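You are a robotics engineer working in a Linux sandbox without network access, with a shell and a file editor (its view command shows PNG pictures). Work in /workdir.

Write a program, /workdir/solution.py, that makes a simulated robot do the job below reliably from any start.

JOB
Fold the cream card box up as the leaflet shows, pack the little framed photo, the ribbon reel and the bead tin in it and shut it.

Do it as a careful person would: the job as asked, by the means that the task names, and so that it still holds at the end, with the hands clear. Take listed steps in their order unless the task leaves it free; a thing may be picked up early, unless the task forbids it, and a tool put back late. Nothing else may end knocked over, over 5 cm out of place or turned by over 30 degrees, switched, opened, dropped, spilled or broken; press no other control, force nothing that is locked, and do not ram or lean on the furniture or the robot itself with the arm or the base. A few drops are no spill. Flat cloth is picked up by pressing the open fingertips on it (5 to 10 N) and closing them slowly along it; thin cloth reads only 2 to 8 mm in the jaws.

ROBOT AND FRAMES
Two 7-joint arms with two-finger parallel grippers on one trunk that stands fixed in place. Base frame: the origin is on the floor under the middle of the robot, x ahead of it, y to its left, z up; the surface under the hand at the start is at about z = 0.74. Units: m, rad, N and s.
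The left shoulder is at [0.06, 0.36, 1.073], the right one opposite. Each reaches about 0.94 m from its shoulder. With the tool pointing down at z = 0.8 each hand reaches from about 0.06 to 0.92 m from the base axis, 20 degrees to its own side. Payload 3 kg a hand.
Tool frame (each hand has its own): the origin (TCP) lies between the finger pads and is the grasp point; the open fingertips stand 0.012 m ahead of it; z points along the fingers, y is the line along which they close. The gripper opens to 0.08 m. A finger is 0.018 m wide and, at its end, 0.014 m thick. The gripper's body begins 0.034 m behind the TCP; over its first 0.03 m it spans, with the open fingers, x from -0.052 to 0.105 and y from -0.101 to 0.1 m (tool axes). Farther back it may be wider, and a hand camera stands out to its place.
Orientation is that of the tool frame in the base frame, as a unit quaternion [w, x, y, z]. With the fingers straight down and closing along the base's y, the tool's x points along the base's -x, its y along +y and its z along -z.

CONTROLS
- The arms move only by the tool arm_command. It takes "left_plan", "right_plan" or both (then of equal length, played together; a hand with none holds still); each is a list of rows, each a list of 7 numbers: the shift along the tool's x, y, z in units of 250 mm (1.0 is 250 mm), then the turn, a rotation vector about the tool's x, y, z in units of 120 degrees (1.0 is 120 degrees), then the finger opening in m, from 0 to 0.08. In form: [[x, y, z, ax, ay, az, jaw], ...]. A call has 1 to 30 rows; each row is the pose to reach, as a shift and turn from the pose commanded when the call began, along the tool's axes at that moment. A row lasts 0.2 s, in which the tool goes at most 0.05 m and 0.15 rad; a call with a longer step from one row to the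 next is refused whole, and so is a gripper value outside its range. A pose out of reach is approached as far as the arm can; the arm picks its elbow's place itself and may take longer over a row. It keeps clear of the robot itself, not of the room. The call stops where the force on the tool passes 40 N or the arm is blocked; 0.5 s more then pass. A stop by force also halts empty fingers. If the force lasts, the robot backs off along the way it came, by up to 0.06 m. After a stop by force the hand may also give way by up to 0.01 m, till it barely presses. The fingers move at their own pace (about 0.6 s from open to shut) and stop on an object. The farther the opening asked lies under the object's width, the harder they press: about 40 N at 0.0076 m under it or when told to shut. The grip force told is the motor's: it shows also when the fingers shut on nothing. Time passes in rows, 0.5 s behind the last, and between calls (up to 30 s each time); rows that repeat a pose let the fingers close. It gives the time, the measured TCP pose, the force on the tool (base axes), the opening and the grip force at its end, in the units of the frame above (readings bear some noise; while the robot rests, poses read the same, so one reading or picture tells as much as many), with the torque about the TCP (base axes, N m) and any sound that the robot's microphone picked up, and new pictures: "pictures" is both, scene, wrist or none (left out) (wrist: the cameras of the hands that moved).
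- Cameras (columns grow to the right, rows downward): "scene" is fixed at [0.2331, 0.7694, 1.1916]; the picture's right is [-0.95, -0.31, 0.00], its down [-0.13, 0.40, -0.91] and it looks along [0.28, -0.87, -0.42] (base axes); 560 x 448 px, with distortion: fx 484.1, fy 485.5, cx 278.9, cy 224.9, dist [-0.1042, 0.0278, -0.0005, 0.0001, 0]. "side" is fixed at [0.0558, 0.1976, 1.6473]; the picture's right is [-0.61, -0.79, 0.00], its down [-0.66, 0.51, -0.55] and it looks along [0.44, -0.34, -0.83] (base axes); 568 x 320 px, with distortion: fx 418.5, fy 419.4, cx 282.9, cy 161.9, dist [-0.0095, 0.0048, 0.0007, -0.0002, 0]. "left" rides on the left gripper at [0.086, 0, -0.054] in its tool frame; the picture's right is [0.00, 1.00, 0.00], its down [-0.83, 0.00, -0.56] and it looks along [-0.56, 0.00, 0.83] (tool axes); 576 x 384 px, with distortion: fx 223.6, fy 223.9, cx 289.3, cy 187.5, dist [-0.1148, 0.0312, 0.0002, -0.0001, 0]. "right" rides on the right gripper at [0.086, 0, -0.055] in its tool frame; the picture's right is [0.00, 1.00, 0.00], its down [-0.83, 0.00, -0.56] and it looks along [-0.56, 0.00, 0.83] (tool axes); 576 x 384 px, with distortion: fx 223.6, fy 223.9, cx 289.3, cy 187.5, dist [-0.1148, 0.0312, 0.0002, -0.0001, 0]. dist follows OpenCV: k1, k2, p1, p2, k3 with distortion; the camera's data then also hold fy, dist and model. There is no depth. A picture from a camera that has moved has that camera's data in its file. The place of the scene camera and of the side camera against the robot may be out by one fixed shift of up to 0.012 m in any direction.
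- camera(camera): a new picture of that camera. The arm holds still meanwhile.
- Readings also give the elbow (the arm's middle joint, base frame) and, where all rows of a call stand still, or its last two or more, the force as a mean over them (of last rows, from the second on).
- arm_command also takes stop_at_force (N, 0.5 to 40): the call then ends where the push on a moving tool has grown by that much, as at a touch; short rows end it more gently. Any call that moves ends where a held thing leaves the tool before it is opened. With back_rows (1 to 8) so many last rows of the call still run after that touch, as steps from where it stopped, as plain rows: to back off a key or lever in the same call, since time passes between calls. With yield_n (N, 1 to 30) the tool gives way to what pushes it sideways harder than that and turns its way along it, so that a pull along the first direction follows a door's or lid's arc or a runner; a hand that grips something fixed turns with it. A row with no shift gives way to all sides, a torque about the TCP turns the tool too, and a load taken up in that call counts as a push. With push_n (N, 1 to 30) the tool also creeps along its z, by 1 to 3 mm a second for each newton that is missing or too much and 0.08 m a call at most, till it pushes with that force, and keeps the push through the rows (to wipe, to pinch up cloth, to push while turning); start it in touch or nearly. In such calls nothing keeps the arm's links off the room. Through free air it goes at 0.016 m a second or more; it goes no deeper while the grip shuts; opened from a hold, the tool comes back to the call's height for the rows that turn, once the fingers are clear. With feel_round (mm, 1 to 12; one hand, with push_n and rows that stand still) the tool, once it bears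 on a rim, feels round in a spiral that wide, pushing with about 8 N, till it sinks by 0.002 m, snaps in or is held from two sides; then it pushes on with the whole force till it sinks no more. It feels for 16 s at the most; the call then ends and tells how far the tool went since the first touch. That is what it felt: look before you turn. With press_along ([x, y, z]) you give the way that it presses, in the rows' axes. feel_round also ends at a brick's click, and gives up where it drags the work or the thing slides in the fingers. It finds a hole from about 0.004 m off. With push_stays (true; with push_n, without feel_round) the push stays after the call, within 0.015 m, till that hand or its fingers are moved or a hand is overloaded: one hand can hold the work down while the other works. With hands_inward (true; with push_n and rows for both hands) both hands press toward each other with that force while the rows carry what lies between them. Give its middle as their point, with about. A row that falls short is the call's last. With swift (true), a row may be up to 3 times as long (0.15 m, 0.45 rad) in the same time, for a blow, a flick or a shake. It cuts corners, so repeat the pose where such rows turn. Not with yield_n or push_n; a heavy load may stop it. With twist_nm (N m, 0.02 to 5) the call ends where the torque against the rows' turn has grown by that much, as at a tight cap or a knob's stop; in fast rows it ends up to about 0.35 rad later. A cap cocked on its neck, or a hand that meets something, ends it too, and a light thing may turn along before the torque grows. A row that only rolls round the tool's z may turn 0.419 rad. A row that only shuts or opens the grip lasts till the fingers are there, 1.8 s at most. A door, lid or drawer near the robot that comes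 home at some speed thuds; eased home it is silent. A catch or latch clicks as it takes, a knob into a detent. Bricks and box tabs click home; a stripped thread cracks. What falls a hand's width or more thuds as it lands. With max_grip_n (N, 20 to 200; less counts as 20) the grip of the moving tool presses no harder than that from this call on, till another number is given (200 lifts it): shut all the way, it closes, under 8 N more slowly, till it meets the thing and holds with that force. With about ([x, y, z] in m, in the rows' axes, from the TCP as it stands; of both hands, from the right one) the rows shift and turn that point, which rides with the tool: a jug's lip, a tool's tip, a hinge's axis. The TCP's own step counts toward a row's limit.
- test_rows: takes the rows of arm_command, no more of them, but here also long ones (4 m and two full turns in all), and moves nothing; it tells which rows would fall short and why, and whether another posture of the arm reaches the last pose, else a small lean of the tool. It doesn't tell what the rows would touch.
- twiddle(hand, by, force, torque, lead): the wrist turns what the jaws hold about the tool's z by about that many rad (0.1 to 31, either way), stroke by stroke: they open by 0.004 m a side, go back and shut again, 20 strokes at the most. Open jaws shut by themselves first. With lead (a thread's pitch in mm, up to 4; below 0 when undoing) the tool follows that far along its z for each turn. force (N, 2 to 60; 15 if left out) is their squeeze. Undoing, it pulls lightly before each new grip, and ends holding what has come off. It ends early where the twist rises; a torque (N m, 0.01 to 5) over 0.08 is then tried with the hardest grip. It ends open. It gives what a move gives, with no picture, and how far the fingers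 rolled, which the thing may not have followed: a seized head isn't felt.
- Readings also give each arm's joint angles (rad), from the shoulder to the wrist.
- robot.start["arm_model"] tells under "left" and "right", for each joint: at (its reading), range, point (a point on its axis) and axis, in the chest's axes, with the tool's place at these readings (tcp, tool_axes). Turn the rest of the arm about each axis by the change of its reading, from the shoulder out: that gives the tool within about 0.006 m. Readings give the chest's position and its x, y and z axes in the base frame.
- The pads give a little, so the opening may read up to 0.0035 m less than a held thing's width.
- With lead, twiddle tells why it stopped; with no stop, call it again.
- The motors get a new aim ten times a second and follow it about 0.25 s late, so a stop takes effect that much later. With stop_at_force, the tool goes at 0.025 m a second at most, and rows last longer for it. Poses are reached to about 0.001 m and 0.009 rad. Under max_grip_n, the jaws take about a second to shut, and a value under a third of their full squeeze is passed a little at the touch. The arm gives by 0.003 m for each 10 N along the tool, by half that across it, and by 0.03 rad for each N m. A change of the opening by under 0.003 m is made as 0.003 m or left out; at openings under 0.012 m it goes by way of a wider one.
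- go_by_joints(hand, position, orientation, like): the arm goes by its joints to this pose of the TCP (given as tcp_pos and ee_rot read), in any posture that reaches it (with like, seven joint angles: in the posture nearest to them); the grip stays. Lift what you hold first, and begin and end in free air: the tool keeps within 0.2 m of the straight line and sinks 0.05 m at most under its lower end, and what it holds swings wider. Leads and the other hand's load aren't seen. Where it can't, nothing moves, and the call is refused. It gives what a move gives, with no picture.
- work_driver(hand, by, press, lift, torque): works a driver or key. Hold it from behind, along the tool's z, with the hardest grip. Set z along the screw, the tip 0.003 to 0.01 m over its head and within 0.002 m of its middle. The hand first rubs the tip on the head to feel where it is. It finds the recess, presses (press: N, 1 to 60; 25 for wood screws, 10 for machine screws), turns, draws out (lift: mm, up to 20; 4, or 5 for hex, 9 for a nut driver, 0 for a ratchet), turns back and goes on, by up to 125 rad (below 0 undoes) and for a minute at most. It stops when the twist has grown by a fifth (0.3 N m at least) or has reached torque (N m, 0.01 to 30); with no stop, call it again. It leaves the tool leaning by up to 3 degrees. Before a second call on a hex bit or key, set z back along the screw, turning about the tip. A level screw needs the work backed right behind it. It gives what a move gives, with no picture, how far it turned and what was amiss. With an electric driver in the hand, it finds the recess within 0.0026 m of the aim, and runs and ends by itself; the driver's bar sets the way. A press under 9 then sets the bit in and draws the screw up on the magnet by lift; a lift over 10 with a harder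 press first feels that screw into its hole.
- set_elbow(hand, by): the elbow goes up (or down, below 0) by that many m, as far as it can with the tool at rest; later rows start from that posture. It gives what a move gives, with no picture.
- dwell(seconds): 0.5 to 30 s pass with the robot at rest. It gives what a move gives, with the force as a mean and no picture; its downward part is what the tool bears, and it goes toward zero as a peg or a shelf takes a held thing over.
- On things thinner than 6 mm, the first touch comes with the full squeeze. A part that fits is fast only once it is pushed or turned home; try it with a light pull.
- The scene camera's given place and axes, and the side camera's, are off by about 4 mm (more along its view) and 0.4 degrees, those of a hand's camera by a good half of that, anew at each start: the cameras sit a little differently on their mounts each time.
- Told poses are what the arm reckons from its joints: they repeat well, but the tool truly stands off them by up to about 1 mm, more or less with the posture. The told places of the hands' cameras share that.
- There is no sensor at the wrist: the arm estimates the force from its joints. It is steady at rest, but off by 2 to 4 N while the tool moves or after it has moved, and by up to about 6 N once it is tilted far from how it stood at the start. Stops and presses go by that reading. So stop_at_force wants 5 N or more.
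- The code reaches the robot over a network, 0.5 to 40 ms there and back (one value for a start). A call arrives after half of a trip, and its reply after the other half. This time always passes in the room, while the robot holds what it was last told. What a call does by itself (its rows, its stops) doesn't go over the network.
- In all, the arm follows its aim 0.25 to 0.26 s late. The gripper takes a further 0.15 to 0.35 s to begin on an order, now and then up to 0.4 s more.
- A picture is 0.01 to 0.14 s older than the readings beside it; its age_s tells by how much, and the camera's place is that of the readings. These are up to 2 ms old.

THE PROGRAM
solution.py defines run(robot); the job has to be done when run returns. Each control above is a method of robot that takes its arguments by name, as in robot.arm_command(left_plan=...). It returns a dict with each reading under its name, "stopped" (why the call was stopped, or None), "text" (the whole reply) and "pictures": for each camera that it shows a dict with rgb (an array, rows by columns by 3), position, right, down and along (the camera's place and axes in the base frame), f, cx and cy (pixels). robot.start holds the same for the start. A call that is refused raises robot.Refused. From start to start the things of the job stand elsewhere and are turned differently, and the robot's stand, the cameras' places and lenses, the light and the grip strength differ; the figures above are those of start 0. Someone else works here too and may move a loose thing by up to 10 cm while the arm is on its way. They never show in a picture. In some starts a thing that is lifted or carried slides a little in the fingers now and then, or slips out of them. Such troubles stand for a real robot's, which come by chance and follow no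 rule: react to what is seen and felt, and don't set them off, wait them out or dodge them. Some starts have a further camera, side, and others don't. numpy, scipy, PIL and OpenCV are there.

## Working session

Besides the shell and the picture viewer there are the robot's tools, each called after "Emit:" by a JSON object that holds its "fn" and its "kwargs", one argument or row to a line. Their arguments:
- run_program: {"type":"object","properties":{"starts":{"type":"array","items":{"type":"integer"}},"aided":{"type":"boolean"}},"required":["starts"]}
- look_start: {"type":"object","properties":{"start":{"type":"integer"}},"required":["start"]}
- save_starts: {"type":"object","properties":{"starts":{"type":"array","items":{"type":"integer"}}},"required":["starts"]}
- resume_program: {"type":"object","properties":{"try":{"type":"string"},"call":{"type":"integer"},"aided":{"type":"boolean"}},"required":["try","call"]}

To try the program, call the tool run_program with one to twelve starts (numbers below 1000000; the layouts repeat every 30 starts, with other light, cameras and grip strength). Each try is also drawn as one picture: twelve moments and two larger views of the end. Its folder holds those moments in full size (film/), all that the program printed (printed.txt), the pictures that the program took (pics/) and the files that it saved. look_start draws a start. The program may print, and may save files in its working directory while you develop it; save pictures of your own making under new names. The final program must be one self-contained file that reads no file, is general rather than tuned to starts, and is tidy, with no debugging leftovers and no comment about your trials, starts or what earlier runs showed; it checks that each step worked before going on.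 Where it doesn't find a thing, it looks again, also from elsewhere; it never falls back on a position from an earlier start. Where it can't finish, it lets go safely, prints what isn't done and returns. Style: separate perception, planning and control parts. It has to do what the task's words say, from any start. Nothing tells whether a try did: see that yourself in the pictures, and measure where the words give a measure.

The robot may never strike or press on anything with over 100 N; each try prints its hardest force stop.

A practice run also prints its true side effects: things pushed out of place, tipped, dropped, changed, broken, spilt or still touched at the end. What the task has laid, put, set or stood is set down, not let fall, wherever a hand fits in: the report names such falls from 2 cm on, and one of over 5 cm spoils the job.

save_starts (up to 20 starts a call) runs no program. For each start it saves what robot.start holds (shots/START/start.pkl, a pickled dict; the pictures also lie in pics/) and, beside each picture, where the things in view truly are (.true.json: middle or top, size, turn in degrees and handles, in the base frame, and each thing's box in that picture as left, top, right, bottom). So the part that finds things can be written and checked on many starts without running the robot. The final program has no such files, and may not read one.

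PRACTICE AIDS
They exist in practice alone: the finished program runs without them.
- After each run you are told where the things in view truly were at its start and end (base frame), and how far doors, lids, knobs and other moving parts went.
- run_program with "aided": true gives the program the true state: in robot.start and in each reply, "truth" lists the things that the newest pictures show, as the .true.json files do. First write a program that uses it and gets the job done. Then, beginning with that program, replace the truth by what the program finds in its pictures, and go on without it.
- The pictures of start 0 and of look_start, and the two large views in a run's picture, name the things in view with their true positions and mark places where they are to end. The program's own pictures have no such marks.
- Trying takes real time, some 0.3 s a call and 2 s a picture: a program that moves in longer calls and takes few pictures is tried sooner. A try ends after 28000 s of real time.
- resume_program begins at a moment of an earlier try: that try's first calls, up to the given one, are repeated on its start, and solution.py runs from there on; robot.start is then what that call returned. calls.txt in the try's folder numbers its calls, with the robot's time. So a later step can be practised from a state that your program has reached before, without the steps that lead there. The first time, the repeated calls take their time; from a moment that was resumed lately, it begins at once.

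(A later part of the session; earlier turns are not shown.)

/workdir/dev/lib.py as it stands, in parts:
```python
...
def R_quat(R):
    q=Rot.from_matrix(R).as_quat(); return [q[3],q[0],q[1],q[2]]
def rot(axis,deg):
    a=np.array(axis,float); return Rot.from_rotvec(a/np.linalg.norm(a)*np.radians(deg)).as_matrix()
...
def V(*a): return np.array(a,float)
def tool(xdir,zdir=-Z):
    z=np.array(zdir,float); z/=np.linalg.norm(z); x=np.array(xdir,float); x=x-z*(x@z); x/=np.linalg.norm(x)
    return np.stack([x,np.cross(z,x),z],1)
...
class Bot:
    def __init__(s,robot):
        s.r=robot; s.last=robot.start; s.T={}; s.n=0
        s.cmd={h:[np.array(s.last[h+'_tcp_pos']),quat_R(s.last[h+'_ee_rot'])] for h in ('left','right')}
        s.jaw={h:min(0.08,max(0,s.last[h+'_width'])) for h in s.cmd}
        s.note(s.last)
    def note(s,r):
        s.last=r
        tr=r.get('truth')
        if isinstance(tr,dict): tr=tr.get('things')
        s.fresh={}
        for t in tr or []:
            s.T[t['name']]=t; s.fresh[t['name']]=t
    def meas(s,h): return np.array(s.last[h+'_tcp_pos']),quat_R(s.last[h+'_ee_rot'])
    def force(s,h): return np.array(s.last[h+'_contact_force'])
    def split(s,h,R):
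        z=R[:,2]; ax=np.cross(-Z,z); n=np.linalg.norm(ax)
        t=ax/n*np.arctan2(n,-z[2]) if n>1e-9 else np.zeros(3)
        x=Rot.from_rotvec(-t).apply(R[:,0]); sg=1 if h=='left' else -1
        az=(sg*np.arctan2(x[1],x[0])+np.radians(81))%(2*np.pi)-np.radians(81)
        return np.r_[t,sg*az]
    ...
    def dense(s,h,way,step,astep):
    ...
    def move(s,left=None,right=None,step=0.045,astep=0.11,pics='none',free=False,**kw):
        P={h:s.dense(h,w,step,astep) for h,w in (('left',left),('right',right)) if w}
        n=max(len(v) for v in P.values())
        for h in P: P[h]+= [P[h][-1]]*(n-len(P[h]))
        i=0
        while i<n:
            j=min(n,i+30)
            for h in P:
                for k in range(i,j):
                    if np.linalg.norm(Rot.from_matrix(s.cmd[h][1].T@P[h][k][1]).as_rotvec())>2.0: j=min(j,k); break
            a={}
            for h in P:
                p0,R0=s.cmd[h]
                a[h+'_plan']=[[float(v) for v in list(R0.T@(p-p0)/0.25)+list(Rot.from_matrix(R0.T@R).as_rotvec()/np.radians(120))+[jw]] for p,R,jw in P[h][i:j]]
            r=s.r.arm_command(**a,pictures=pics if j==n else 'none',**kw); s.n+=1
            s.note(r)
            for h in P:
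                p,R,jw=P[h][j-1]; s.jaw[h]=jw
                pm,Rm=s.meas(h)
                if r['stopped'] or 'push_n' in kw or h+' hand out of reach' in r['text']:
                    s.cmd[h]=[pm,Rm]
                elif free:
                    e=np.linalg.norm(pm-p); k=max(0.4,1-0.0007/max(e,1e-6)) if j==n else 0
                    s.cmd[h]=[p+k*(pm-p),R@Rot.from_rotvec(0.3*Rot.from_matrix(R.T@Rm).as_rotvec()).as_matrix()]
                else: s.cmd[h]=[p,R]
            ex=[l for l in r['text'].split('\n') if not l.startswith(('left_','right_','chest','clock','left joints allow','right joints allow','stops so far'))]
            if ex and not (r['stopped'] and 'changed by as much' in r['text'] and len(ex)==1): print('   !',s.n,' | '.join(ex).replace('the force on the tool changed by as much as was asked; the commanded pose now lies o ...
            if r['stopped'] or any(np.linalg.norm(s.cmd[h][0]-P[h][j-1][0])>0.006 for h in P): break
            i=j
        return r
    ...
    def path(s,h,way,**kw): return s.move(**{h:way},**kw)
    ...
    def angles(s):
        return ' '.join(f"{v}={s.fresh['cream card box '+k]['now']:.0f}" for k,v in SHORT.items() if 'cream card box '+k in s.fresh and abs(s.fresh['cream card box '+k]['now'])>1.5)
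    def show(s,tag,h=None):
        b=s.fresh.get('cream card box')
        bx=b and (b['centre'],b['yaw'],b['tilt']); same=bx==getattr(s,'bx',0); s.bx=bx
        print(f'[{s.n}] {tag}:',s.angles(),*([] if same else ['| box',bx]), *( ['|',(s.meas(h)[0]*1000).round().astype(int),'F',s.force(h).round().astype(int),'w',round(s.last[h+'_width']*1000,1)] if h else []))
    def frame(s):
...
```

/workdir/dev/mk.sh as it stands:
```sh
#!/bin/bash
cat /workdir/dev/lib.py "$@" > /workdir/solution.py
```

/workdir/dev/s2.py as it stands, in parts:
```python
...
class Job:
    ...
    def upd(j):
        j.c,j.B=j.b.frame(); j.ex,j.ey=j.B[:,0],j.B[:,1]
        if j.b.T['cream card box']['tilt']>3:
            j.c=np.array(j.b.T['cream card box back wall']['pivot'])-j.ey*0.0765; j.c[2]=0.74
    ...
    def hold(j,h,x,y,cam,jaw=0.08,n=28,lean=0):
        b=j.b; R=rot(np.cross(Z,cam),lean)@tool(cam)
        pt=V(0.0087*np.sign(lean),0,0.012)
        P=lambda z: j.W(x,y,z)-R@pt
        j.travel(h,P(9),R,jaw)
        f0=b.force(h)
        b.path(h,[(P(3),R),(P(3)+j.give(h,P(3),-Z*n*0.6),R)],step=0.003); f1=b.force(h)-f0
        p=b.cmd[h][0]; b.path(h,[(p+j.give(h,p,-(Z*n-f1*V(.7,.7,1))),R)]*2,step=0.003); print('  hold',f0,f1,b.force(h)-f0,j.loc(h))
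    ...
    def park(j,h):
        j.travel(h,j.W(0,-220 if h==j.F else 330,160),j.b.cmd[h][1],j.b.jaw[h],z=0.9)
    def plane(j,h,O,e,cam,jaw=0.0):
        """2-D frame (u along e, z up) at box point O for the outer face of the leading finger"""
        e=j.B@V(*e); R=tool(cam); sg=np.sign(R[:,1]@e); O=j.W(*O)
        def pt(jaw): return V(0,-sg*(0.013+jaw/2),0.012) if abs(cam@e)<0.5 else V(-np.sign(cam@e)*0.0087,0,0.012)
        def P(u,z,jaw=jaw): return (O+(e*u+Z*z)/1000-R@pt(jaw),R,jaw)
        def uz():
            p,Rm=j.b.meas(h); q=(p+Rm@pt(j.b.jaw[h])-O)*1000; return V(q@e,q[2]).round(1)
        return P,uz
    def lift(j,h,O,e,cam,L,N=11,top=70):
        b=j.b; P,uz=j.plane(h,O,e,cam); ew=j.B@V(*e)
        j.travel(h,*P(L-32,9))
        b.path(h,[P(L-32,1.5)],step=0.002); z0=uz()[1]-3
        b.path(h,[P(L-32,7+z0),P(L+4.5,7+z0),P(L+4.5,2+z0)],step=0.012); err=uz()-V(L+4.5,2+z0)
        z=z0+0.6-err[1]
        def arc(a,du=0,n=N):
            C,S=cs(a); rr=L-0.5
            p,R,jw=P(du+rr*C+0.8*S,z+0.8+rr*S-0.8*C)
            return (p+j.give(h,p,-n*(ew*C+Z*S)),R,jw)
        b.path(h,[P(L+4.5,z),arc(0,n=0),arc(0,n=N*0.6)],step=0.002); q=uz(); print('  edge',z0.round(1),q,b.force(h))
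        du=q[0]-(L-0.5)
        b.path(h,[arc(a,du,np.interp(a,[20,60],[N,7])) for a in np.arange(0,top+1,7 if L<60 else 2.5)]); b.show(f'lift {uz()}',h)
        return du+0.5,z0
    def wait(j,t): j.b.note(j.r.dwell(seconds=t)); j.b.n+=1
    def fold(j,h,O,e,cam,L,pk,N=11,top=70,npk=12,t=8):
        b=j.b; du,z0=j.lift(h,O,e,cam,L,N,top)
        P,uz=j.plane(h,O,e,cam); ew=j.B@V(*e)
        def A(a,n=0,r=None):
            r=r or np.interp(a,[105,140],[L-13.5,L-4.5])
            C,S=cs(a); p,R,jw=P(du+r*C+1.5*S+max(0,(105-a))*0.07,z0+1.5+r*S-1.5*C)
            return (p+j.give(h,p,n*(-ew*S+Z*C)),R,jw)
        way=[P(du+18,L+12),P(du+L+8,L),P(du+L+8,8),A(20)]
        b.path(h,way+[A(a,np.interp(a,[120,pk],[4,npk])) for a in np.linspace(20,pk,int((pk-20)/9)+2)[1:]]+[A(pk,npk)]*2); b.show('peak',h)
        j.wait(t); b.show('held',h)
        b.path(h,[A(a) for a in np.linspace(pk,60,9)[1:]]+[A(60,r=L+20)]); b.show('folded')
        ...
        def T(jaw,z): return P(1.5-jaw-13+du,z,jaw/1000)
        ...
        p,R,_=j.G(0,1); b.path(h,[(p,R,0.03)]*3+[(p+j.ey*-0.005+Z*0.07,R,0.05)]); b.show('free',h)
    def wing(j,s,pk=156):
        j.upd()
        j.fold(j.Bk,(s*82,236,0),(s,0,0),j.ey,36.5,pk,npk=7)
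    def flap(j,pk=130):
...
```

Emit:
{"fn": "resume_program", "kwargs": {
  "try": "049_start5",
  "call": 123,
  "aided": true
}}

```text
start 5: the program ran to its end; ended at 392 s after 30 calls; force stops 2, the hardest at 52 N; side effects: none; picture: runs/050_start5/film.png
truly, at the start (base frame, m): cream card box middle [0.512, -0.013, 0.741], turned -177.0 degrees; little framed photo middle [0.645, 0.23, 0.748], turned -71.0 degrees; cream card box inside top [0.512, -0.014, 0.743], turned -177.0 degrees; ribbon reel middle [0.509, 0.235, 0.749], turned -103.0 degrees; bead tin middle [0.553, -0.365, 0.749], turned -85.0 degrees; cream card box lid middle [0.521, -0.206, 0.741], turned to 0.0 degrees (shut 90.0, open 0.0); cream card box right lid wing middle [0.422, -0.213, 0.741], turned to 0.0 degrees (shut 90.0, open 0.0); cream card box back wall middle [0.516, -0.112, 0.741], turned to -0.0 degrees (shut 90.0, open 0.0); cream card box lid flap middle [0.525, -0.295, 0.741], turned to 0.0 degrees (shut 90.0, open 0.0); cream card box right back ear middle [0.408, -0.117, 0.741], turned to 0.0 degrees (shut 90.0, open 0.0); cream card box left front ear middle [0.616, 0.094, 0.741], turned to -0.0 degrees (shut 90.0, open 0.0); cream card box inner wall middle [0.504, 0.138, 0.741], turned to 0.0 degrees (shut 90.0, open 0.0); cream card box left lid wing middle [0.62, -0.204, 0.741], turned to 0.0 degrees (shut 90.0, open 0.0); cream card box wall top middle [0.506, 0.112, 0.741], turned to -0.0 degrees (shut 90.0, open 0.0); cream card box front wall middle [0.507, 0.086, 0.741], turned to -0.0 degrees (shut 90.0, open 0.0); cream card box left back ear middle [0.625, -0.106, 0.741], turned to 0.0 degrees (shut 90.0, open 0.0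)
truly, at the end (base frame, m): cream card box middle [0.511, -0.034, 0.792], turned -177.0 degrees; little framed photo middle [0.645, 0.23, 0.748], turned -71.0 degrees; cream card box inside top [0.511, -0.036, 0.792], turned -177.0 degrees; ribbon reel middle [0.509, 0.235, 0.749], turned -103.0 degrees; bead tin middle [0.552, -0.365, 0.749], turned -85.0 degrees; cream card box back wall middle [0.516, -0.114, 0.741], turned to 40.9 degrees (shut 90.0, open 0.0); cream card box lid middle [0.522, -0.208, 0.742], turned to -0.0 degrees (shut 90.0, open 0.0); cream card box left back ear middle [0.577, -0.1, 0.761], turned to 90.8 degrees (shut 90.0, open 0.0); cream card box right back ear middle [0.454, -0.107, 0.762], turned to 92.3 degrees (shut 90.0, open 0.0); cream card box right lid wing middle [0.441, -0.216, 0.759], turned to 94.0 degrees (shut 90.0, open 0.0); cream card box left lid wing middle [0.621, -0.205, 0.742], turned to 1.2 degrees (shut 90.0, open 0.0); cream card box lid flap middle [0.527, -0.297, 0.742], turned to 0.2 degrees (shut 90.0, open 0.0); cream card box left side middle [0.599, -0.043, 0.809], turned to 89.0 degrees (shut 90.0, open 0.0); cream card box right side middle [0.425, -0.054, 0.809], turned to 89.1 degrees (shut 90.0, open 0.0); cream card box inner wall middle [0.509, 0.004, 0.855], turned to 93.6 degrees (shut 90.0, open 0.0); cream card box wall top middle [0.509, -0.008, 0.874], turned to 85.5 degrees (shut 90.0, open 0.0)
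truly, parts that move: cream card box lid turns from 90 (shut) to 0 (open) degrees: 0 at the start, -0.1 to 1.9 on the way, -0 at the end; cream card box right lid wing turns from 90 (shut) to 0 (open) degrees: 0 at the start, 0 to 158.3 on the way, 94 at the end; cream card box back wall turns from 90 (shut) to 0 (open) degrees: -0 at the start, -0 to 91.5 on the way, 40.9 at the end; cream card box lid flap turns from 90 (shut) to 0 (open) degrees: 0 at the start, 0 to 0.2 on the way, 0.2 at the end; cream card box right back ear turns from 90 (shut) to 0 (open) degrees: 0 at the start, 0 to 93.2 on the way, 92.3 at the end; cream card box left front ear turns from 90 (shut) to 0 (open) degrees: -0 at the start, -0 to -0 on the way, -0 at the end; cream card box inner wall turns from 90 (shut) to 0 (open) degrees: 0 at the start, 0 to 93.6 on the way, 93.6 at the end; cream card box left lid wing turns from 90 (shut) to 0 (open) degrees: 0 at the start, 0 to 1.3 on the way, 1.2 at the end
  ! 16 hardest press of base, trunk or arm so far: 41 N | stopped in row 4 (left hand): the arm was blocked (hand on something outside); the commanded pose is now the measured one
   ! 17 hardest press of base, trunk or arm so far: 41 N | stopped in row 2 (left hand): the arm was blocked (hand on something outside); the commanded pose is now the measured one
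  edge 85.7 [13.8 92.2] [-1.2 -0.1  0.4]
   ! 18 hardest press of base, trunk or arm so far: 41 N
[18] lift [-11.8 112.8]: Rs=89 Ls=89 RBe=92 LBe=91 T=86 I=94 B=42 Rw=94 | box ([0.51, -0.033, 0.792], -177.0, 41) | [ 605 -245  865] F [ 0  0 -1] w 0.0
   ! 19 hardest press of base, trunk or arm so far: 41 N
[19] peak: Rs=89 Ls=89 RBe=92 LBe=91 T=86 I=94 B=41 Rw=94 | box ([0.511, -0.033, 0.792], -177.0, 41) | [ 564 -247  850] F [0 0 0] w 0.0
[20] held: Rs=89 Ls=89 RBe=92 LBe=91 T=86 I=94 B=41 Rw=94 | [ 564 -247  850] F [0 0 0] w 0.0
   ! 21 hardest press of base, trunk or arm so far: 41 N
[21] folded: Rs=89 Ls=89 RBe=92 LBe=91 T=86 I=94 B=41 Rw=94
   ! 22 right hand out of reach, approached as far as the arm can: row 20 (row 20: the arm would meet the other arm; short by 0.03 m and 0.0 rad) | hardest press of base, trunk or arm so far: 41 N
   ! 23 right hand out of reach, approached as far as the arm can: row 2 (row 2: the arm would meet the other arm; short by 0.003 m and 0.0 rad) | hardest press of base, trunk or arm so far: 41 N
   ! 24 hardest press of base, trunk or arm so far: 41 N
   ! 25 hardest press of base, trunk or arm so far: 41 N
  edge 172.8 [ 34.1 172.8] [-0.6 -0.6 -0.3]
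   ! 26 hardest press of base, trunk or arm so far: 41 N
[26] lift [  8.9 205.1]: Rs=89 Ls=89 RBe=92 LBe=91 T=86 I=94 B=41 Rw=94 | box ([0.511, -0.034, 0.792], -177.0, 41) | [ 524 -300  957] F [ 0 -1 -1] w 0.0
   ! 27 hardest press of base, trunk or arm so far: 41 N | stopped in row 8 (right hand): the force on the tool passed its limit at 40 N (the readings are from after the stop); the commanded pose is now the measured one
[27] peak: Rs=89 Ls=89 RBe=92 LBe=91 T=86 I=94 B=41 Rw=94 | [ 526 -333  771] F [-1  0  0] w 0.0
[28] held: Rs=89 Ls=89 RBe=92 LBe=91 T=86 I=94 B=41 Rw=94 | [ 526 -334  770] F [ 0  0 -1] w 0.0
   ! 29 right hand out of reach, approached as far as the arm can: row 3 (row 3: the arm would meet the other arm; short by 0.007 m and 0.0 rad) | hardest press of base, trunk or arm so far: 41 N
[29] folded: Rs=89 Ls=89 RBe=92 LBe=91 T=86 I=94 B=41 Rw=94
[30] end: Rs=89 Ls=89 RBe=92 LBe=91 T=86 I=94 B=41 Rw=94
```

```bash
cd /workdir; cut -c1-260 runs/050_start5/printed.txt | head -24
```

```text
  hold [-0.3  0.6  1.5] [-0.4 -0.5 14.4] [ 0.2  1.3 26.5] [ -0.7 135.9  15.4]
[5] hold: Rs=89 Ls=89 RBe=92 LBe=91 T=86 I=94 B=43 | box ([0.511, -0.034, 0.794], -177.0, 43) | [ 518 -149  755] F [ 0  2 28] w 59.5
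  edge 0.4 [37.5  1.1] [-9.4  1.8 -1. ]
[10] lift [18.3 32.7]: Rs=89 Ls=89 RBe=92 LBe=91 T=86 I=94 B=43 Rw=61 | [ 409 -256  785] F [-10   0   6] w 0.0
[11] peak: Rs=89 Ls=89 RBe=92 LBe=91 T=86 I=94 B=43 Rw=158 | [ 453 -253  765] F [-4  0  2] w 0.0
[12] held: Rs=89 Ls=89 RBe=92 LBe=91 T=86 I=94 B=43 Rw=158 | [ 453 -253  765] F [-4  0  2] w 0.0
[13] folded: Rs=89 Ls=89 RBe=92 LBe=91 T=86 I=94 B=43 Rw=94
   ! 14 the left wrist leant on something, up to 45 N | hardest press of base, trunk or arm so far: 41 N | stopped in row 18 (left hand): the force on the tool passed its limit at 52 N (the readings are from after the stop) (han
   ! 15 the right forearm leant on something, up to 7 N | hardest press of base, trunk or arm so far: 41 N | stopped in row 2 (left hand): the arm was blocked (hand on something outside); the commanded pose is now the measured o
   ! 16 hardest press of base, trunk or arm so far: 41 N | stopped in row 4 (left hand): the arm was blocked (hand on something outside); the commanded pose is now the measured one
   ! 17 hardest press of base, trunk or arm so far: 41 N | stopped in row 2 (left hand): the arm was blocked (hand on something outside); the commanded pose is now the measured one
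  edge 85.7 [13.8 92.2] [-1.2 -0.1  0.4]
   ! 18 hardest press of base, trunk or arm so far: 41 N
[18] lift [-11.8 112.8]: Rs=89 Ls=89 RBe=92 LBe=91 T=86 I=94 B=42 Rw=94 | box ([0.51, -0.033, 0.792], -177.0, 41) | [ 605 -245  865] F [ 0  0 -1] w 0.0
   ! 19 hardest press of base, trunk or arm so far: 41 N
[19] peak: Rs=89 Ls=89 RBe=92 LBe=91 T=86 I=94 B=41 Rw=94 | box ([0.511, -0.033, 0.792], -177.0, 41) | [ 564 -247  850] F [0 0 0] w 0.0
[20] held: Rs=89 Ls=89 RBe=92 LBe=91 T=86 I=94 B=41 Rw=94 | [ 564 -247  850] F [0 0 0] w 0.0
   ! 21 hardest press of base, trunk or arm so far: 41 N
[21] folded: Rs=89 Ls=89 RBe=92 LBe=91 T=86 I=94 B=41 Rw=94
   ! 22 right hand out of reach, approached as far as the arm can: row 20 (row 20: the arm would meet the other arm; short by 0.03 m and 0.0 rad) | hardest press of base, trunk or arm so far: 41 N
   ! 23 right hand out of reach, approached as far as the arm can: row 2 (row 2: the arm would meet the other arm; short by 0.003 m and 0.0 rad) | hardest press of base, trunk or arm so far: 41 N
   ! 24 hardest press of base, trunk or arm so far: 41 N
   ! 25 hardest press of base, trunk or arm so far: 41 N
  edge 172.8 [ 34.1 172.8] [-0.6 -0.6 -0.3]
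```

View /workdir/runs/050_start5/film.png

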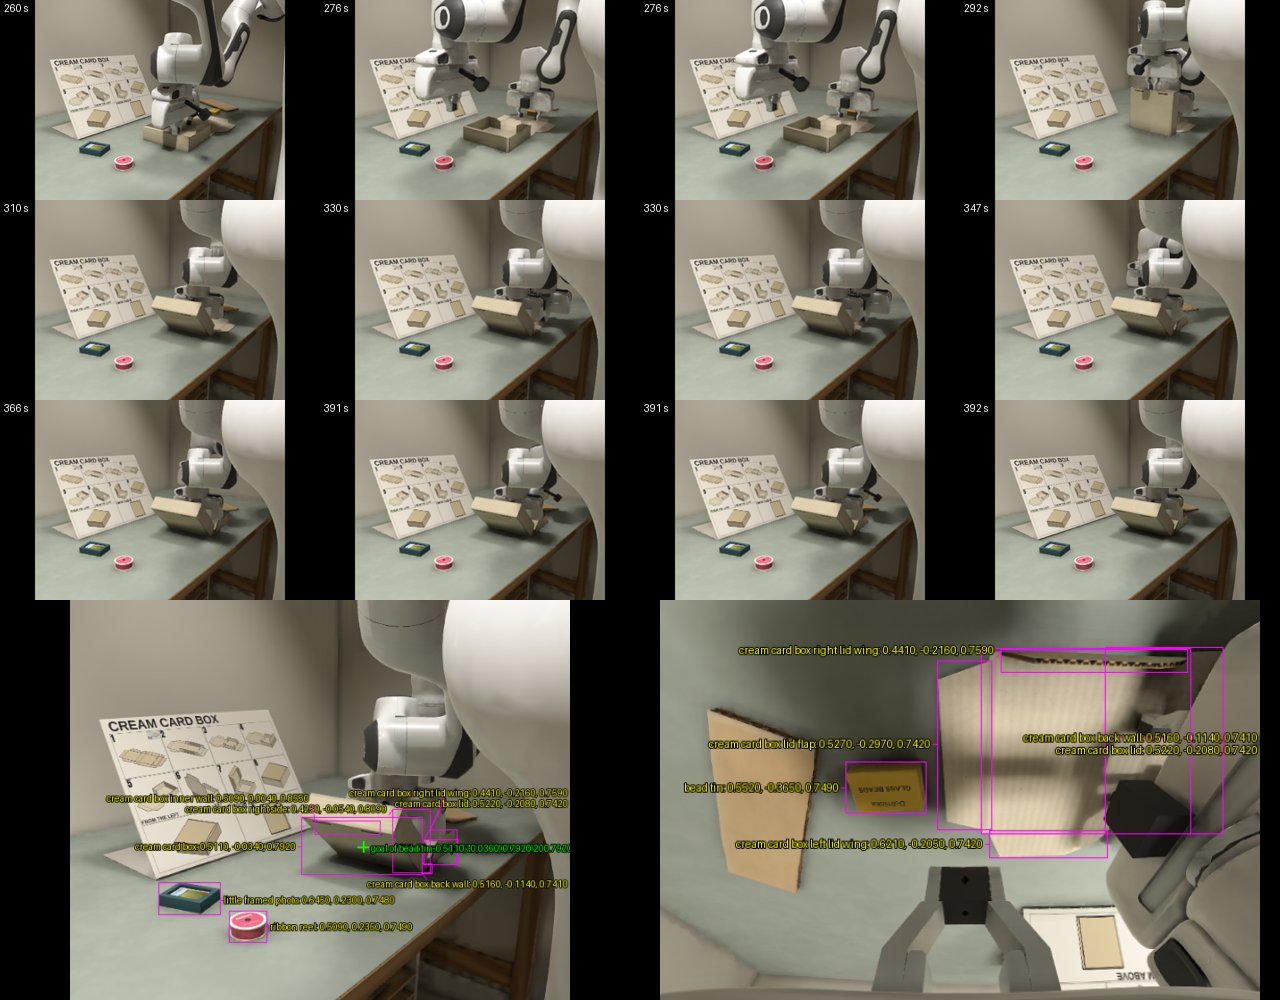

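```bash
cd /workdir; python3 - <<'E'
import pickle,numpy as np
np.set_printoptions(precision=4,suppress=True,linewidth=200)
s=pickle.load(open('shots/5/start.pkl','rb'))
print(s.keys())
for h in ('left','right'):
    m=s['arm_model'][h]
    print(h,{k:v for k,v in m.items() if k!='joints'} if isinstance(m,dict) else m)
    for jn in m.get('joints',[]): print(jn)
print(s['chest position'],s['chest axes'],s['left_elbow'],s['left_joint angles'])
E
sed -n '118,140p' runs/050_start5/calls.txt | cut -c1-300
```

```text
dict_keys(['stopped', 'text', 'clock', 'left_tcp_pos', 'left_ee_rot', 'left_contact_force', 'left_moment', 'left_width', 'left_grasp_force', 'left_joint angles', 'left_elbow', 'right_tcp_pos', 'right_ee_rot', 'right_contact_force', 'right_moment', 'right_width', 'right_grasp_force', 'right_joint angles', 'right_elbow', 'chest position', 'chest axes', 'pictures', 'arm_model'])
left {'at': [0.16214, 0.06615, 0.08308, 2.07415, -0.00279, 1.0013, 0.24976], 'range': [[-2.86234, 2.86234], [-1.72788, 1.72788], [-2.86234, 2.86234], [0.10472, 3.03687], [-2.86234, 2.86234], [-0.57596, 3.12414], [-3.64774, 2.07694]], 'point': [[0.06, 0.36, 0.0], [0.06, 0.36, 0.0], [0.0806, 0.3566, 0.3153], [0.1605, 0.3366, 0.3099], [0.5172, 0.2467, 0.1724], [0.5172, 0.2467, 0.1724], [0.6025, 0.2249, 0.0654]], 'axis': [[0.0, 0.0, -1.0], [0.1614, 0.9869, 0.0], [-0.0653, 0.0107, -0.9978], [0.2425, 0.9701, -0.0055], [-0.8164, 0.2071, 0.539], [0.244, 0.9698, -0.0031], [0.0005, 0.003, 1.0]], 'slides': [False, False, False, False, False, False, False], 'tcp': [0.6025, 0.2246, -0.0346], 'tool_axes': [[-1.0, -0.0033, 0.0005], [-0.0033, 1.0, -0.003], [-0.0005, -0.003, -1.0]]}
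right {'at': [0.18902, -0.25744, 0.1604, 2.4487, 0.04992, 0.94754, 0.31538], 'range': [[-2.86234, 2.86234], [-1.72788, 1.72788], [-2.86234, 2.86234], [0.10472, 3.03687], [-2.86234, 2.86234], [-0.57596, 3.12414], [-3.64774, 2.07694]], 'point': [[0.06, -0.36, 0.0], [0.06, -0.36, 0.0], [-0.019, -0.3751, 0.3056], [0.0558, -0.3474, 0.3263], [0.3968, -0.232, 0.1692], [0.3968, -0.232, 0.1692], [0.4805, -0.2047, 0.0622]], 'axis': [[0.0, 0.0, 1.0], [-0.1879, 0.9822, 0.0], [-0.2501, -0.0479, 0.967], [-0.3372, 0.9406, -0.0407], [0.7722, 0.2516, -0.5835], [-0.3099, 0.9508, -0.0002], [0.0003, -0.0001, -1.0]], 'slides': [False, False, False, False, False, False, False], 'tcp': [0.4805, -0.2047, -0.0378], 'tool_axes': [[-1.0, 0.0003, -0.0003], [0.0003, 1.0, -0.0001], [0.0003, -0.0001, -1.0]]}
[-0.0001, -0.0, 1.0731] [[1.0, 0.0, 0.0], [0.0, 1.0, 0.0], [0.0, 0.0, 1.0]] [0.1599, 0.3369, 1.3829] [0.162, 0.066, 0.084, 2.073, -0.003, 1.002, 0.25]
118 289.8 s arm_command
119 292.3 s arm_command
120 300.8 s dwell
121 303.7 s arm_command
122 304.6 s arm_command
123 304.6 s camera
124 304.6 s camera
125 307.2 s arm_command
126 309.9 s arm_command
127 311.4 s arm_command
128 312.7 s arm_command
129 317.2 s arm_command
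130 318.6 s arm_command
131 320.3 s arm_command
132 322.0 s arm_command
133 324.7 s arm_command
134 329.6 s arm_command
135 338.1 s dwell
136 340.5 s arm_command
137 346.2 s arm_command
138 347.0 s arm_command
139 348.2 s arm_command
140 349.0 s arm_command
```

```bash
cd /workdir; cat > dev/kin.py <<'E'

class Arm:
    def __init__(s,model,chest,axes):
        A=np.array(axes).T; s.q0=np.array(model['at']); s.lim=np.array(model['range'])
        s.pt=np.array(model['point'])@A.T+chest; s.ax=np.array(model['axis'])@A.T; s.ax/=np.linalg.norm(s.ax,axis=1)[:,None]
        s.tcp=A@model['tcp']+chest; s.R=A@np.array(model['tool_axes']).T
        W=s.pt[5]; side=s.ax[5]; fwd=s.ax[4]*np.sign(s.ax[4]@(W-s.pt[3])); tz=s.R[:,2]
        ball=[(2,s.pt[2],.065),(3,s.pt[3],.07),(2,(s.pt[0]+s.pt[2])/2,.065)]
        ball+=[(4,W+side*y+fwd*z,r) for y,z,r in ((.082,0,.05),(.085,-.06,.04),(.08,-.11,.035),(.05,-.16,.04),(0,-.22,.06),(0,-.28,.06))]
        ball+=[(5,W,.052),(5,(W+s.tcp-tz*.207)/2-tz*.01,.047)]+[(5,s.tcp-tz*d,.046) for d in (.245,.207,.17)]
        ball+=[(6,s.tcp+s.R@V(*p),r) for p,r in (((0,0,-.13),.045),((.06,0,-.13),.028),((.088,0,-.055),.022),((-.035,0,-.066),.019))]
        ball+=[(6,s.tcp+s.R@V(0,y,z),.032) for y in (-.072,-.036,0,.036,.072) for z in (-.062,-.09)]
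        s.link=np.array([b[0] for b in ball]); s.ball=np.array([b[1] for b in ball]); s.rad=np.array([b[2] for b in ball])
    def fk(s,q):
        R=np.eye(3); t=np.zeros(3); Rs=[]; ts=[]
        for Q,p in zip(Rot.from_rotvec(s.ax*(q-s.q0)[:,None]).as_matrix(),s.pt):
            t=t+R@(p-Q@p); R=R@Q; Rs.append(R); ts.append(t)
        return np.array(Rs),np.array(ts)
    def balls(s,q):
        Rs,ts=s.fk(q); return np.einsum('nij,nj->ni',Rs[s.link],s.ball)+ts[s.link]
    def ik(s,q,p,R,n=3):
        q=np.array(q,float)
        for _ in range(n):
            Rs,ts=s.fk(q); c=Rs[6]@s.tcp+ts[6]; a=np.einsum('nij,nj->ni',Rs,s.ax); o=np.einsum('nij,nj->ni',Rs,s.pt)+ts
            J=np.r_[np.cross(a,c-o).T,a.T]; e=np.r_[p-c,Rot.from_matrix(R@(Rs[6]@s.R).T).as_rotvec()]
            q=q+J.T@np.linalg.solve(J@J.T+1e-5*np.eye(6),e)
        return q
def arm_gap(arms,q):
    a,b=arms['left'],arms['right']
    d=np.linalg.norm(a.balls(q['left'])[:,None]-b.balls(q['right'])[None],axis=2)-a.rad[:,None]-b.rad[None]
    i,k=np.unravel_index(d.argmin(),d.shape); return d.min(),int(i),int(k)
E
python3 - <<'E'
s=open('/workdir/dev/lib.py').read()
s=s.replace("""        s.note(s.last)
""","""        s.note(s.last)
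        m=s.last.get('arm_model') or ARM_MODEL
        s.arms={h:Arm(m[h],np.array(s.last['chest position']),s.last['chest axes']) for h in s.cmd}; s.gmin=(9,)
    def joints(s): return {h:np.array(s.last[h+'_joint angles']) for h in s.cmd}
    def foresee(s,P,i,j):
        q=s.joints()
        for k in range(i,j):
            for h in P: q[h]=s.arms[h].ik(q[h],*P[h][k][:2])
            s.gmin=min(s.gmin,arm_gap(s.arms,q))
        return q
""",1)
s=s.replace("""            r=s.r.arm_command(**a,pictures=pics if j==n else 'none',**kw); s.n+=1
            s.note(r)
""","""            q=s.foresee(P,i,j)
            r=s.r.arm_command(**a,pictures=pics if j==n else 'none',**kw); s.n+=1
            s.note(r); s.gmin=min(s.gmin,arm_gap(s.arms,s.joints()))
            e=max(abs(q[h]-s.joints()[h]).max() for h in P)
            if e>0.15 and not r['stopped']: print('   q off',s.n,[(q[h]-s.joints()[h]).round(2) for h in P])
""")
s=s.replace("""        print(f'[{s.n}] {tag}:',s.angles(),""","""        g=s.gmin; s.gmin=(9,)
        print(f'[{s.n}] {tag}:',s.angles(),*([f'| gap {g[0]*1000:.0f} {g[1:]}'] if g[0]<0.04 else []),""")
import pickle
m=pickle.load(open('/workdir/shots/5/start.pkl','rb'))['arm_model']
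open('/workdir/dev/am.py','w').write('ARM_MODEL='+repr(m)+'\n')
open('/workdir/dev/lib.py','w').write(s)
open('/workdir/dev/mk.sh','w').write('#!/bin/bash\ncat /workdir/dev/lib.py /workdir/dev/am.py /workdir/dev/kin.py "$@" > /workdir/solution.py\n')
s=open('/workdir/dev/s2.py').read()
s=s.replace("def plane(j,h,O,e,cam,jaw=0.0):","def plane(j,h,O,e,cam,jaw=0.0,lean=0):")
s=s.replace("R=tool(cam); sg=np.sign(R[:,1]@e); O=j.W(*O)","R=rot(np.cross(Z,cam),lean)@tool(cam); sg=np.sign(R[:,1]@e); O=j.W(*O)")
s=s.replace("def pt(jaw): return V(0,-sg*(0.013+jaw/2),0.012)","def pt(jaw): return V(0.0075*np.sign(lean),-sg*(0.013+jaw/2),0.012)")
s=s.replace("def lift(j,h,O,e,cam,L,N=11,top=70):\n        b=j.b; P,uz=j.plane(h,O,e,cam);","def lift(j,h,O,e,cam,L,N=11,top=70,lean=0):\n        b=j.b; P,uz=j.plane(h,O,e,cam,lean=lean);")
s=s.replace("npk=12,t=8):\n        b=j.b; du,z0=j.lift(h,O,e,cam,L,N,top)\n        P,uz=j.plane(h,O,e,cam);","npk=12,t=8,lean=0):\n        b=j.b; du,z0=j.lift(h,O,e,cam,L,N,top,lean)\n        P,uz=j.plane(h,O,e,cam,lean=lean);")
s=s.replace("j.fold(j.Bk,(s*82,236,0),(s,0,0),j.ey,36.5,pk,npk=7)","j.fold(j.Bk,(s*82,239,0),(s,0,0),j.ey,36.5,pk,npk=7,lean=lean)").replace("def wing(j,s,pk=156):","def wing(j,s,pk=156,lean=12):")
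open('/workdir/dev/s2.py','w').write(s)
E
cat > dev/t1.py <<'E'
import sys; sys.path.insert(0,'/workdir/dev')
exec(open('/workdir/dev/lib.py').read()+open('/workdir/dev/am.py').read()+open('/workdir/dev/kin.py').read())
arms={h:Arm(ARM_MODEL[h],V(0,0,1.0731),np.eye(3)) for h in ('left','right')}
def pose(h,p,R):
    a=arms[h]; q=a.q0.copy(); b=Bot.__new__(Bot); b.cmd={h:[a.tcp,a.R]}; b.jaw={h:0}
    for pp,RR,_ in b.dense(h,[(p,R)],0.03,0.1): q=a.ik(q,pp,RR)
    return q
def case(cx,cy,yaw,F,Bk):
    B=rot(Z,yaw); ex,ey=B[:,0],B[:,1]; hF,hB=('left','right') if ey[1]<0 else ('right','left')
    q={}
    for h,(x,y,z,cam,lean) in ((hF,F),(hB,Bk)):
        cam=B@V(*cam); R=rot(np.cross(Z,cam),lean)@tool(cam); q[h]=pose(h,V(cx,cy,.74)+B@V(x,y,z)/1000-R@V(0,0,.012),R)
    g=arm_gap(arms,q); return f'{g[0]*1000:4.0f}{g[1:]}'.ljust(14)
if __name__=='__main__':
  for cx,cy,yaw in ((.512,-.013,183),(.45,.1,180),(.6,.1,180),(.45,.1,165),(.6,.1,165),(.45,-.1,0),(.6,-.1,0),(.45,-.1,-15),(.6,-.1,-15)):
    print(cx,cy,yaw)
    for s in (1,-1):
        print('  wing',s,*[case(cx,cy,yaw,(0,136,3,(0,-1,0),0),(s*x,231,1,(0,1,0),l)) for l in (0,12) for x in (135,65)], '| side',*[case(cx,cy,yaw,(s*x,-50,1,(0,-1,0),0),(0,97,3,(-s,0,0),0)) for x in (150,60)],'| flatwing',*[case(cx,cy,yaw,(0,94,3,(-s,0,0),0),(s*x,231,1,(0,1,0),0)) for x in (135,65)])
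E
python3 dev/t1.py
```

```text
0.512 -0.013 183
  wing 1   31(19, 19)      9(18, 17)     25(10, 3)      16(10, 3)    | side   44(27, 19)     12(27, 19)   | flatwing   27(27, 19)      1(26, 18)  
  wing -1  -46(12, 3)     -32(12, 3)     -19(12, 3)     -42(12, 3)    | side   44(19, 27)     12(19, 27)   | flatwing   -7(12, 3)       1(19, 27)  
0.45 0.1 180
  wing 1   31(19, 19)      9(18, 17)      6(10, 3)      25(17, 18)   | side   44(27, 19)     12(27, 19)   | flatwing   27(27, 19)      1(26, 18)  
  wing -1  -16(12, 3)       7(12, 3)      -8(12, 3)      -9(12, 3)    | side   44(19, 27)     12(19, 27)   | flatwing   25(12, 3)       1(19, 27)  
0.6 0.1 180
  wing 1   31(19, 19)      9(18, 17)     47(18, 18)     25(17, 18)   | side   44(27, 19)     12(27, 19)   | flatwing   27(27, 19)      1(26, 18)  
  wing -1  -31(12, 3)      -9(12, 3)      -6(12, 3)      -2(12, 3)    | side   44(19, 27)     12(19, 27)   | flatwing   10(12, 3)       1(19, 27)  
0.45 0.1 165
  wing 1   31(19, 19)      9(18, 17)     15(9, 3)       25(17, 18)   | side   44(27, 19)     12(27, 19)   | flatwing   27(27, 19)      1(26, 18)  
  wing -1   14(12, 3)       9(26, 17)      5(12, 3)      11(12, 3)    | side   44(19, 27)     12(19, 27)   | flatwing   27(19, 27)      1(19, 27)  
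0.6 0.1 165
  wing 1   31(19, 19)      9(18, 17)     47(18, 18)     25(17, 18)   | side   44(27, 19)     12(27, 19)   | flatwing   27(27, 19)      1(26, 18)  
  wing -1   -1(12, 3)       9(26, 17)     13(12, 3)      25(17, 26)   | side   44(19, 27)     12(19, 27)   | flatwing   27(19, 27)      1(19, 27)  
0.45 -0.1 0
  wing 1   31(19, 19)      9(17, 18)     47(18, 18)     25(18, 17)   | side   32(12, 3)      12(18, 26)   | flatwing   27(19, 27)      1(19, 27)  
  wing -1   31(27, 27)      9(17, 26)     47(26, 26)     25(26, 17)   | side   44(27, 19)     12(26, 18)   | flatwing   27(27, 19)      1(27, 19)  
0.6 -0.1 0
  wing 1   31(19, 19)      9(17, 18)     47(18, 18)     25(18, 17)   | side   19(12, 3)      12(18, 26)   | flatwing   27(19, 27)      1(19, 27)  
  wing -1   12(12, 3)       9(17, 26)     47(26, 26)     25(26, 17)   | side   44(27, 19)     12(26, 18)   | flatwing   27(27, 19)      1(27, 19)  
0.45 -0.1 -15
  wing 1   31(19, 19)      9(17, 18)     47(18, 18)     25(18, 17)   | side   44(19, 27)     12(18, 26)   | flatwing   27(19, 27)      1(19, 27)  
  wing -1   31(27, 27)      9(17, 26)     47(26, 26)     25(26, 17)   | side   44(27, 19)     12(26, 18)   | flatwing   27(27, 19)      1(27, 19)  
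0.6 -0.1 -15
  wing 1   26(9, 12)       9(17, 18)     47(18, 18)     25(18, 17)   | side   42(12, 3)      12(18, 26)   | flatwing   27(19, 27)      1(19, 27)  
  wing -1   31(27, 27)      9(17, 26)     47(26, 26)     25(26, 17)   | side   44(27, 19)     12(26, 18)   | flatwing   27(27, 19)      1(27, 19)  
```

```bash
cd /workdir; cat >> dev/kin.py <<'E'
def _swivel(s,q):
    Rs,ts=s.fk(q); o=np.einsum('nij,nj->ni',Rs,s.pt)+ts; d=o[5]-o[0]; d/=np.linalg.norm(d); e=o[3]-o[0]
    up=Z-d*d[2]; up/=np.linalg.norm(up); out=np.cross(up,d)*np.sign(s.pt[0][1])
    return np.degrees(np.arctan2(e@out,e@up))
def _posture(s,p,R,swing,q):
    """joint angles for the pose with the elbow swung outward by so many degrees"""
    for _ in range(60):
        Rs,ts=s.fk(q); c=Rs[6]@s.tcp+ts[6]; a=np.einsum('nij,nj->ni',Rs,s.ax); o=np.einsum('nij,nj->ni',Rs,s.pt)+ts
        n=np.linalg.svd(np.r_[np.cross(a,c-o).T,a.T])[2][-1]; e=swing-s.swivel(q)
        if abs(e)<0.5: break
        q=s.ik(q+n*np.clip(e/((s.swivel(q+n*1e-3)-s.swivel(q))/1e-3),-.15,.15),p,R)
    return q
Arm.swivel=_swivel; Arm.posture=_posture
E
cat > dev/t2.py <<'E'
exec(open('/workdir/dev/t1.py').read().split("if __name__")[0])
pose0=pose
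for sw in (0,25,40):
  def pose(h,p,R): 
    global Q
    Q=arms[h].posture(p,R,sw if h=='right' else sw*0.5,pose0(h,p,R)); return Q
  print('swing',sw)
  for cx,cy,yaw in ((.512,-.013,183),(.45,.1,180),(.6,.1,180),(.45,-.1,0),(.6,-.1,0)):
    for s in (1,-1):
        print(cx,cy,yaw,'  wing',s,*[case(cx,cy,yaw,(0,136,3,(0,-1,0),0),(s*x,231,1,(0,1,0),l)) for l in (0,12) for x in (135,65)], '| side',*[case(cx,cy,yaw,(s*x,-50,1,(0,-1,0),0),(0,97,3,(-s,0,0),0)) for x in (150,60)],Q.round(1))
E
python3 dev/t2.py
```

```text
swing 0
0.512 -0.013 183   wing 1   31(19, 19)      9(18, 17)      8(10, 3)     -20(10, 3)    | side   21(12, 3)      12(27, 19)   [ 0.5  0.5  0.   2.3 -0.   0.3 -2.7]
0.512 -0.013 183   wing -1  -54(11, 4)     -50(12, 3)     -19(11, 4)     -56(12, 3)    | side   44(19, 27)     12(19, 27)   [ 0.5  0.5  0.   2.3 -0.   0.3  0.4]
0.45 0.1 180   wing 1   31(19, 19)      9(18, 17)      6(9, 3)      -18(10, 3)    | side   44(27, 19)     12(27, 19)   [ 0.7  0.6  0.   2.2 -0.   0.3 -2.4]
0.45 0.1 180   wing -1  -36(12, 3)     -16(12, 3)     -19(12, 3)     -51(12, 3)    | side   44(19, 27)     12(19, 27)   [ 0.7  0.6  0.   2.2 -0.   0.3  0.8]
0.6 0.1 180   wing 1   31(19, 19)      9(18, 17)     44(9, 3)       15(9, 3)     | side   36(12, 3)      12(27, 19)   [ 0.6  0.8  0.   1.8 -0.   0.6 -2.5]
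0.6 0.1 180   wing -1  -44(12, 3)     -28(12, 3)     -18(12, 3)     -32(12, 3)    | side   44(19, 27)     12(19, 27)   [ 0.6  0.8  0.   1.8 -0.   0.6  0.6]
0.45 -0.1 0   wing 1   31(19, 19)      9(17, 18)     42(9, 12)      25(9, 12)    | side   13(12, 3)      12(18, 26)   [ 0.7  0.6  0.   2.2 -0.   0.3  0.7]
0.45 -0.1 0   wing -1    5(12, 3)       9(17, 26)     47(26, 26)     25(26, 17)   | side   44(27, 19)     12(26, 18)   [ 0.7  0.6  0.   2.2 -0.   0.3 -2.4]
0.6 -0.1 0   wing 1   31(19, 19)      9(17, 18)     47(18, 18)     25(18, 17)   | side    7(12, 3)      12(18, 26)   [ 0.6  0.8  0.   1.8 -0.   0.6  0.6]
0.6 -0.1 0   wing -1  -14(12, 3)       2(12, 3)      29(10, 3)      12(9, 3)     | side   44(27, 19)     12(26, 18)   [ 0.6  0.8  0.   1.8 -0.   0.6 -2.5]
swing 25
0.512 -0.013 183   wing 1   31(19, 19)      9(18, 17)     47(18, 18)     25(17, 18)   | side   44(27, 19)     12(27, 19)   [-0.3  0.7  0.7  2.2 -0.9  0.5 -2.1]
0.512 -0.013 183   wing -1  -14(12, 3)       9(26, 17)      0(12, 3)      21(12, 3)    | side   44(19, 27)     12(19, 27)   [-0.3  0.7  0.7  2.2 -0.9  0.5  1.1]
0.45 0.1 180   wing 1   31(19, 19)      9(18, 17)    -19(12, 3)      25(17, 18)   | side   44(27, 19)     12(27, 19)   [ 0.   0.7  0.7  2.2 -0.9  0.5 -1.8]
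0.45 0.1 180   wing -1   24(12, 3)       9(26, 17)     41(12, 3)      25(17, 26)   | side   44(19, 27)     12(19, 27)   [ 0.   0.7  0.7  2.2 -0.9  0.5  1.4]
0.6 0.1 180   wing 1   31(19, 19)      9(18, 17)     47(18, 18)     25(17, 18)   | side   44(27, 19)     12(27, 19)   [ 0.1  0.9  0.6  1.7 -0.7  0.7 -2.1]
0.6 0.1 180   wing -1  -13(12, 3)       9(26, 17)      9(12, 3)      25(17, 26)   | side   44(19, 27)     12(19, 27)   [ 0.1  0.9  0.6  1.7 -0.7  0.7  1. ]
0.45 -0.1 0   wing 1   31(19, 19)      9(17, 18)     47(18, 18)     25(18, 17)   | side   44(19, 27)     12(18, 26)   [ 0.3  0.6  0.4  2.2 -0.6  0.4  1.1]
0.45 -0.1 0   wing -1   31(27, 27)      9(17, 26)     47(26, 26)     25(26, 17)   | side   44(27, 19)     12(26, 18)   [ 0.3  0.6  0.4  2.2 -0.6  0.4 -2. ]
0.6 -0.1 0   wing 1   31(19, 19)      9(17, 18)     47(18, 18)     25(18, 17)   | side   35(12, 3)      12(18, 26)   [ 0.3  0.8  0.3  1.8 -0.4  0.6  0.8]
0.6 -0.1 0   wing -1   31(27, 27)      9(17, 26)     47(26, 26)     25(26, 17)   | side   44(27, 19)     12(26, 18)   [ 0.3  0.8  0.3  1.8 -0.4  0.6 -2.3]
swing 40
0.512 -0.013 183   wing 1   31(19, 19)      9(18, 17)     47(18, 18)     25(17, 18)   | side   44(27, 19)     12(27, 19)   [-0.5  0.9  0.9  2.2 -1.2  0.7 -1.9]
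0.512 -0.013 183   wing -1    3(12, 3)       9(26, 17)     24(12, 3)      25(17, 26)   | side   44(19, 27)     12(19, 27)   [-0.5  0.9  0.9  2.2 -1.2  0.7  1.2]
0.45 0.1 180   wing 1   31(19, 19)      9(18, 17)    -19(12, 3)      25(17, 18)   | side   44(27, 19)     12(27, 19)   [-0.2  0.9  0.9  2.1 -1.2  0.7 -1.6]
0.45 0.1 180   wing -1   31(27, 27)      9(26, 17)     47(26, 26)     25(17, 26)   | side   44(19, 27)     12(19, 27)   [-0.2  0.9  0.9  2.1 -1.2  0.7  1.5]
0.6 0.1 180   wing 1   31(19, 19)      9(18, 17)     47(18, 18)     25(17, 18)   | side   44(27, 19)     12(27, 19)   [-0.1  1.1  0.8  1.7 -1.   0.9 -2. ]
0.6 0.1 180   wing -1    1(12, 3)       9(26, 17)     28(12, 3)      25(17, 26)   | side   44(19, 27)     12(19, 27)   [-0.1  1.1  0.8  1.7 -1.   0.9  1.1]
0.45 -0.1 0   wing 1   31(19, 19)      9(17, 18)     47(18, 18)     25(18, 17)   | side   44(19, 27)     12(18, 26)   [ 0.1  0.7  0.6  2.2 -0.8  0.5  1.3]
0.45 -0.1 0   wing -1   31(27, 27)      9(17, 26)     47(26, 26)     25(26, 17)   | side   44(27, 19)     12(26, 18)   [ 0.1  0.7  0.6  2.2 -0.8  0.5 -1.8]
0.6 -0.1 0   wing 1   31(19, 19)      9(17, 18)     47(18, 18)     25(18, 17)   | side   44(19, 27)     12(18, 26)   [ 0.2  0.9  0.5  1.7 -0.6  0.7  0.9]
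0.6 -0.1 0   wing -1   31(27, 27)      9(17, 26)     47(26, 26)     25(26, 17)   | side   44(27, 19)     12(26, 18)   [ 0.2  0.9  0.5  1.7 -0.6  0.7 -2.2]
```

```bash
cd /workdir; cat >> dev/s2.py <<'E'
    def home(j,h,swing=None):
        b=j.b; p,R=b.meas(h); a=b.arms[h]
        q=a.posture(p,R,(38 if h=='right' else 15) if swing is None else swing,b.joints()[h])
        r=j.r.go_by_joints(hand=h,position=list(p),orientation=R_quat(R),like=list(q)); b.note(r); b.n+=1; b.cmd[h]=list(b.meas(h)); print('  home',h,a.swivel(b.joints()[h]).round())
    def sw(j): print('  swivel',[j.b.arms[h].swivel(j.b.joints()[h]).round() for h in ('left','right')])
E
cat > dev/e6.py <<'E'
def run(robot):
    j=Job(robot); b=j.b
    b.cam('side'); j.upd()
    j.park(j.Bk); j.home(j.Bk); j.home(j.F)
    j.hold(j.F,0,136,-j.ey,jaw=0.06,n=27); b.show('hold',j.F); j.sw()
    for s in (j.near,-j.near): j.wing(s,lean=10); j.sw()
    j.park(j.Bk)
    j.flap2()
    b.cam('side'); b.show('end')
E
cat >> dev/s2.py <<'E'
    def flap2(j,pk=140):
        j.fold(j.Bk,(0,264.6,0),(0,1,0),j.ey,37.4,pk,npk=7)
E
sh dev/mk.sh dev/s2.py dev/e6.py
```

```text
(no output)
```

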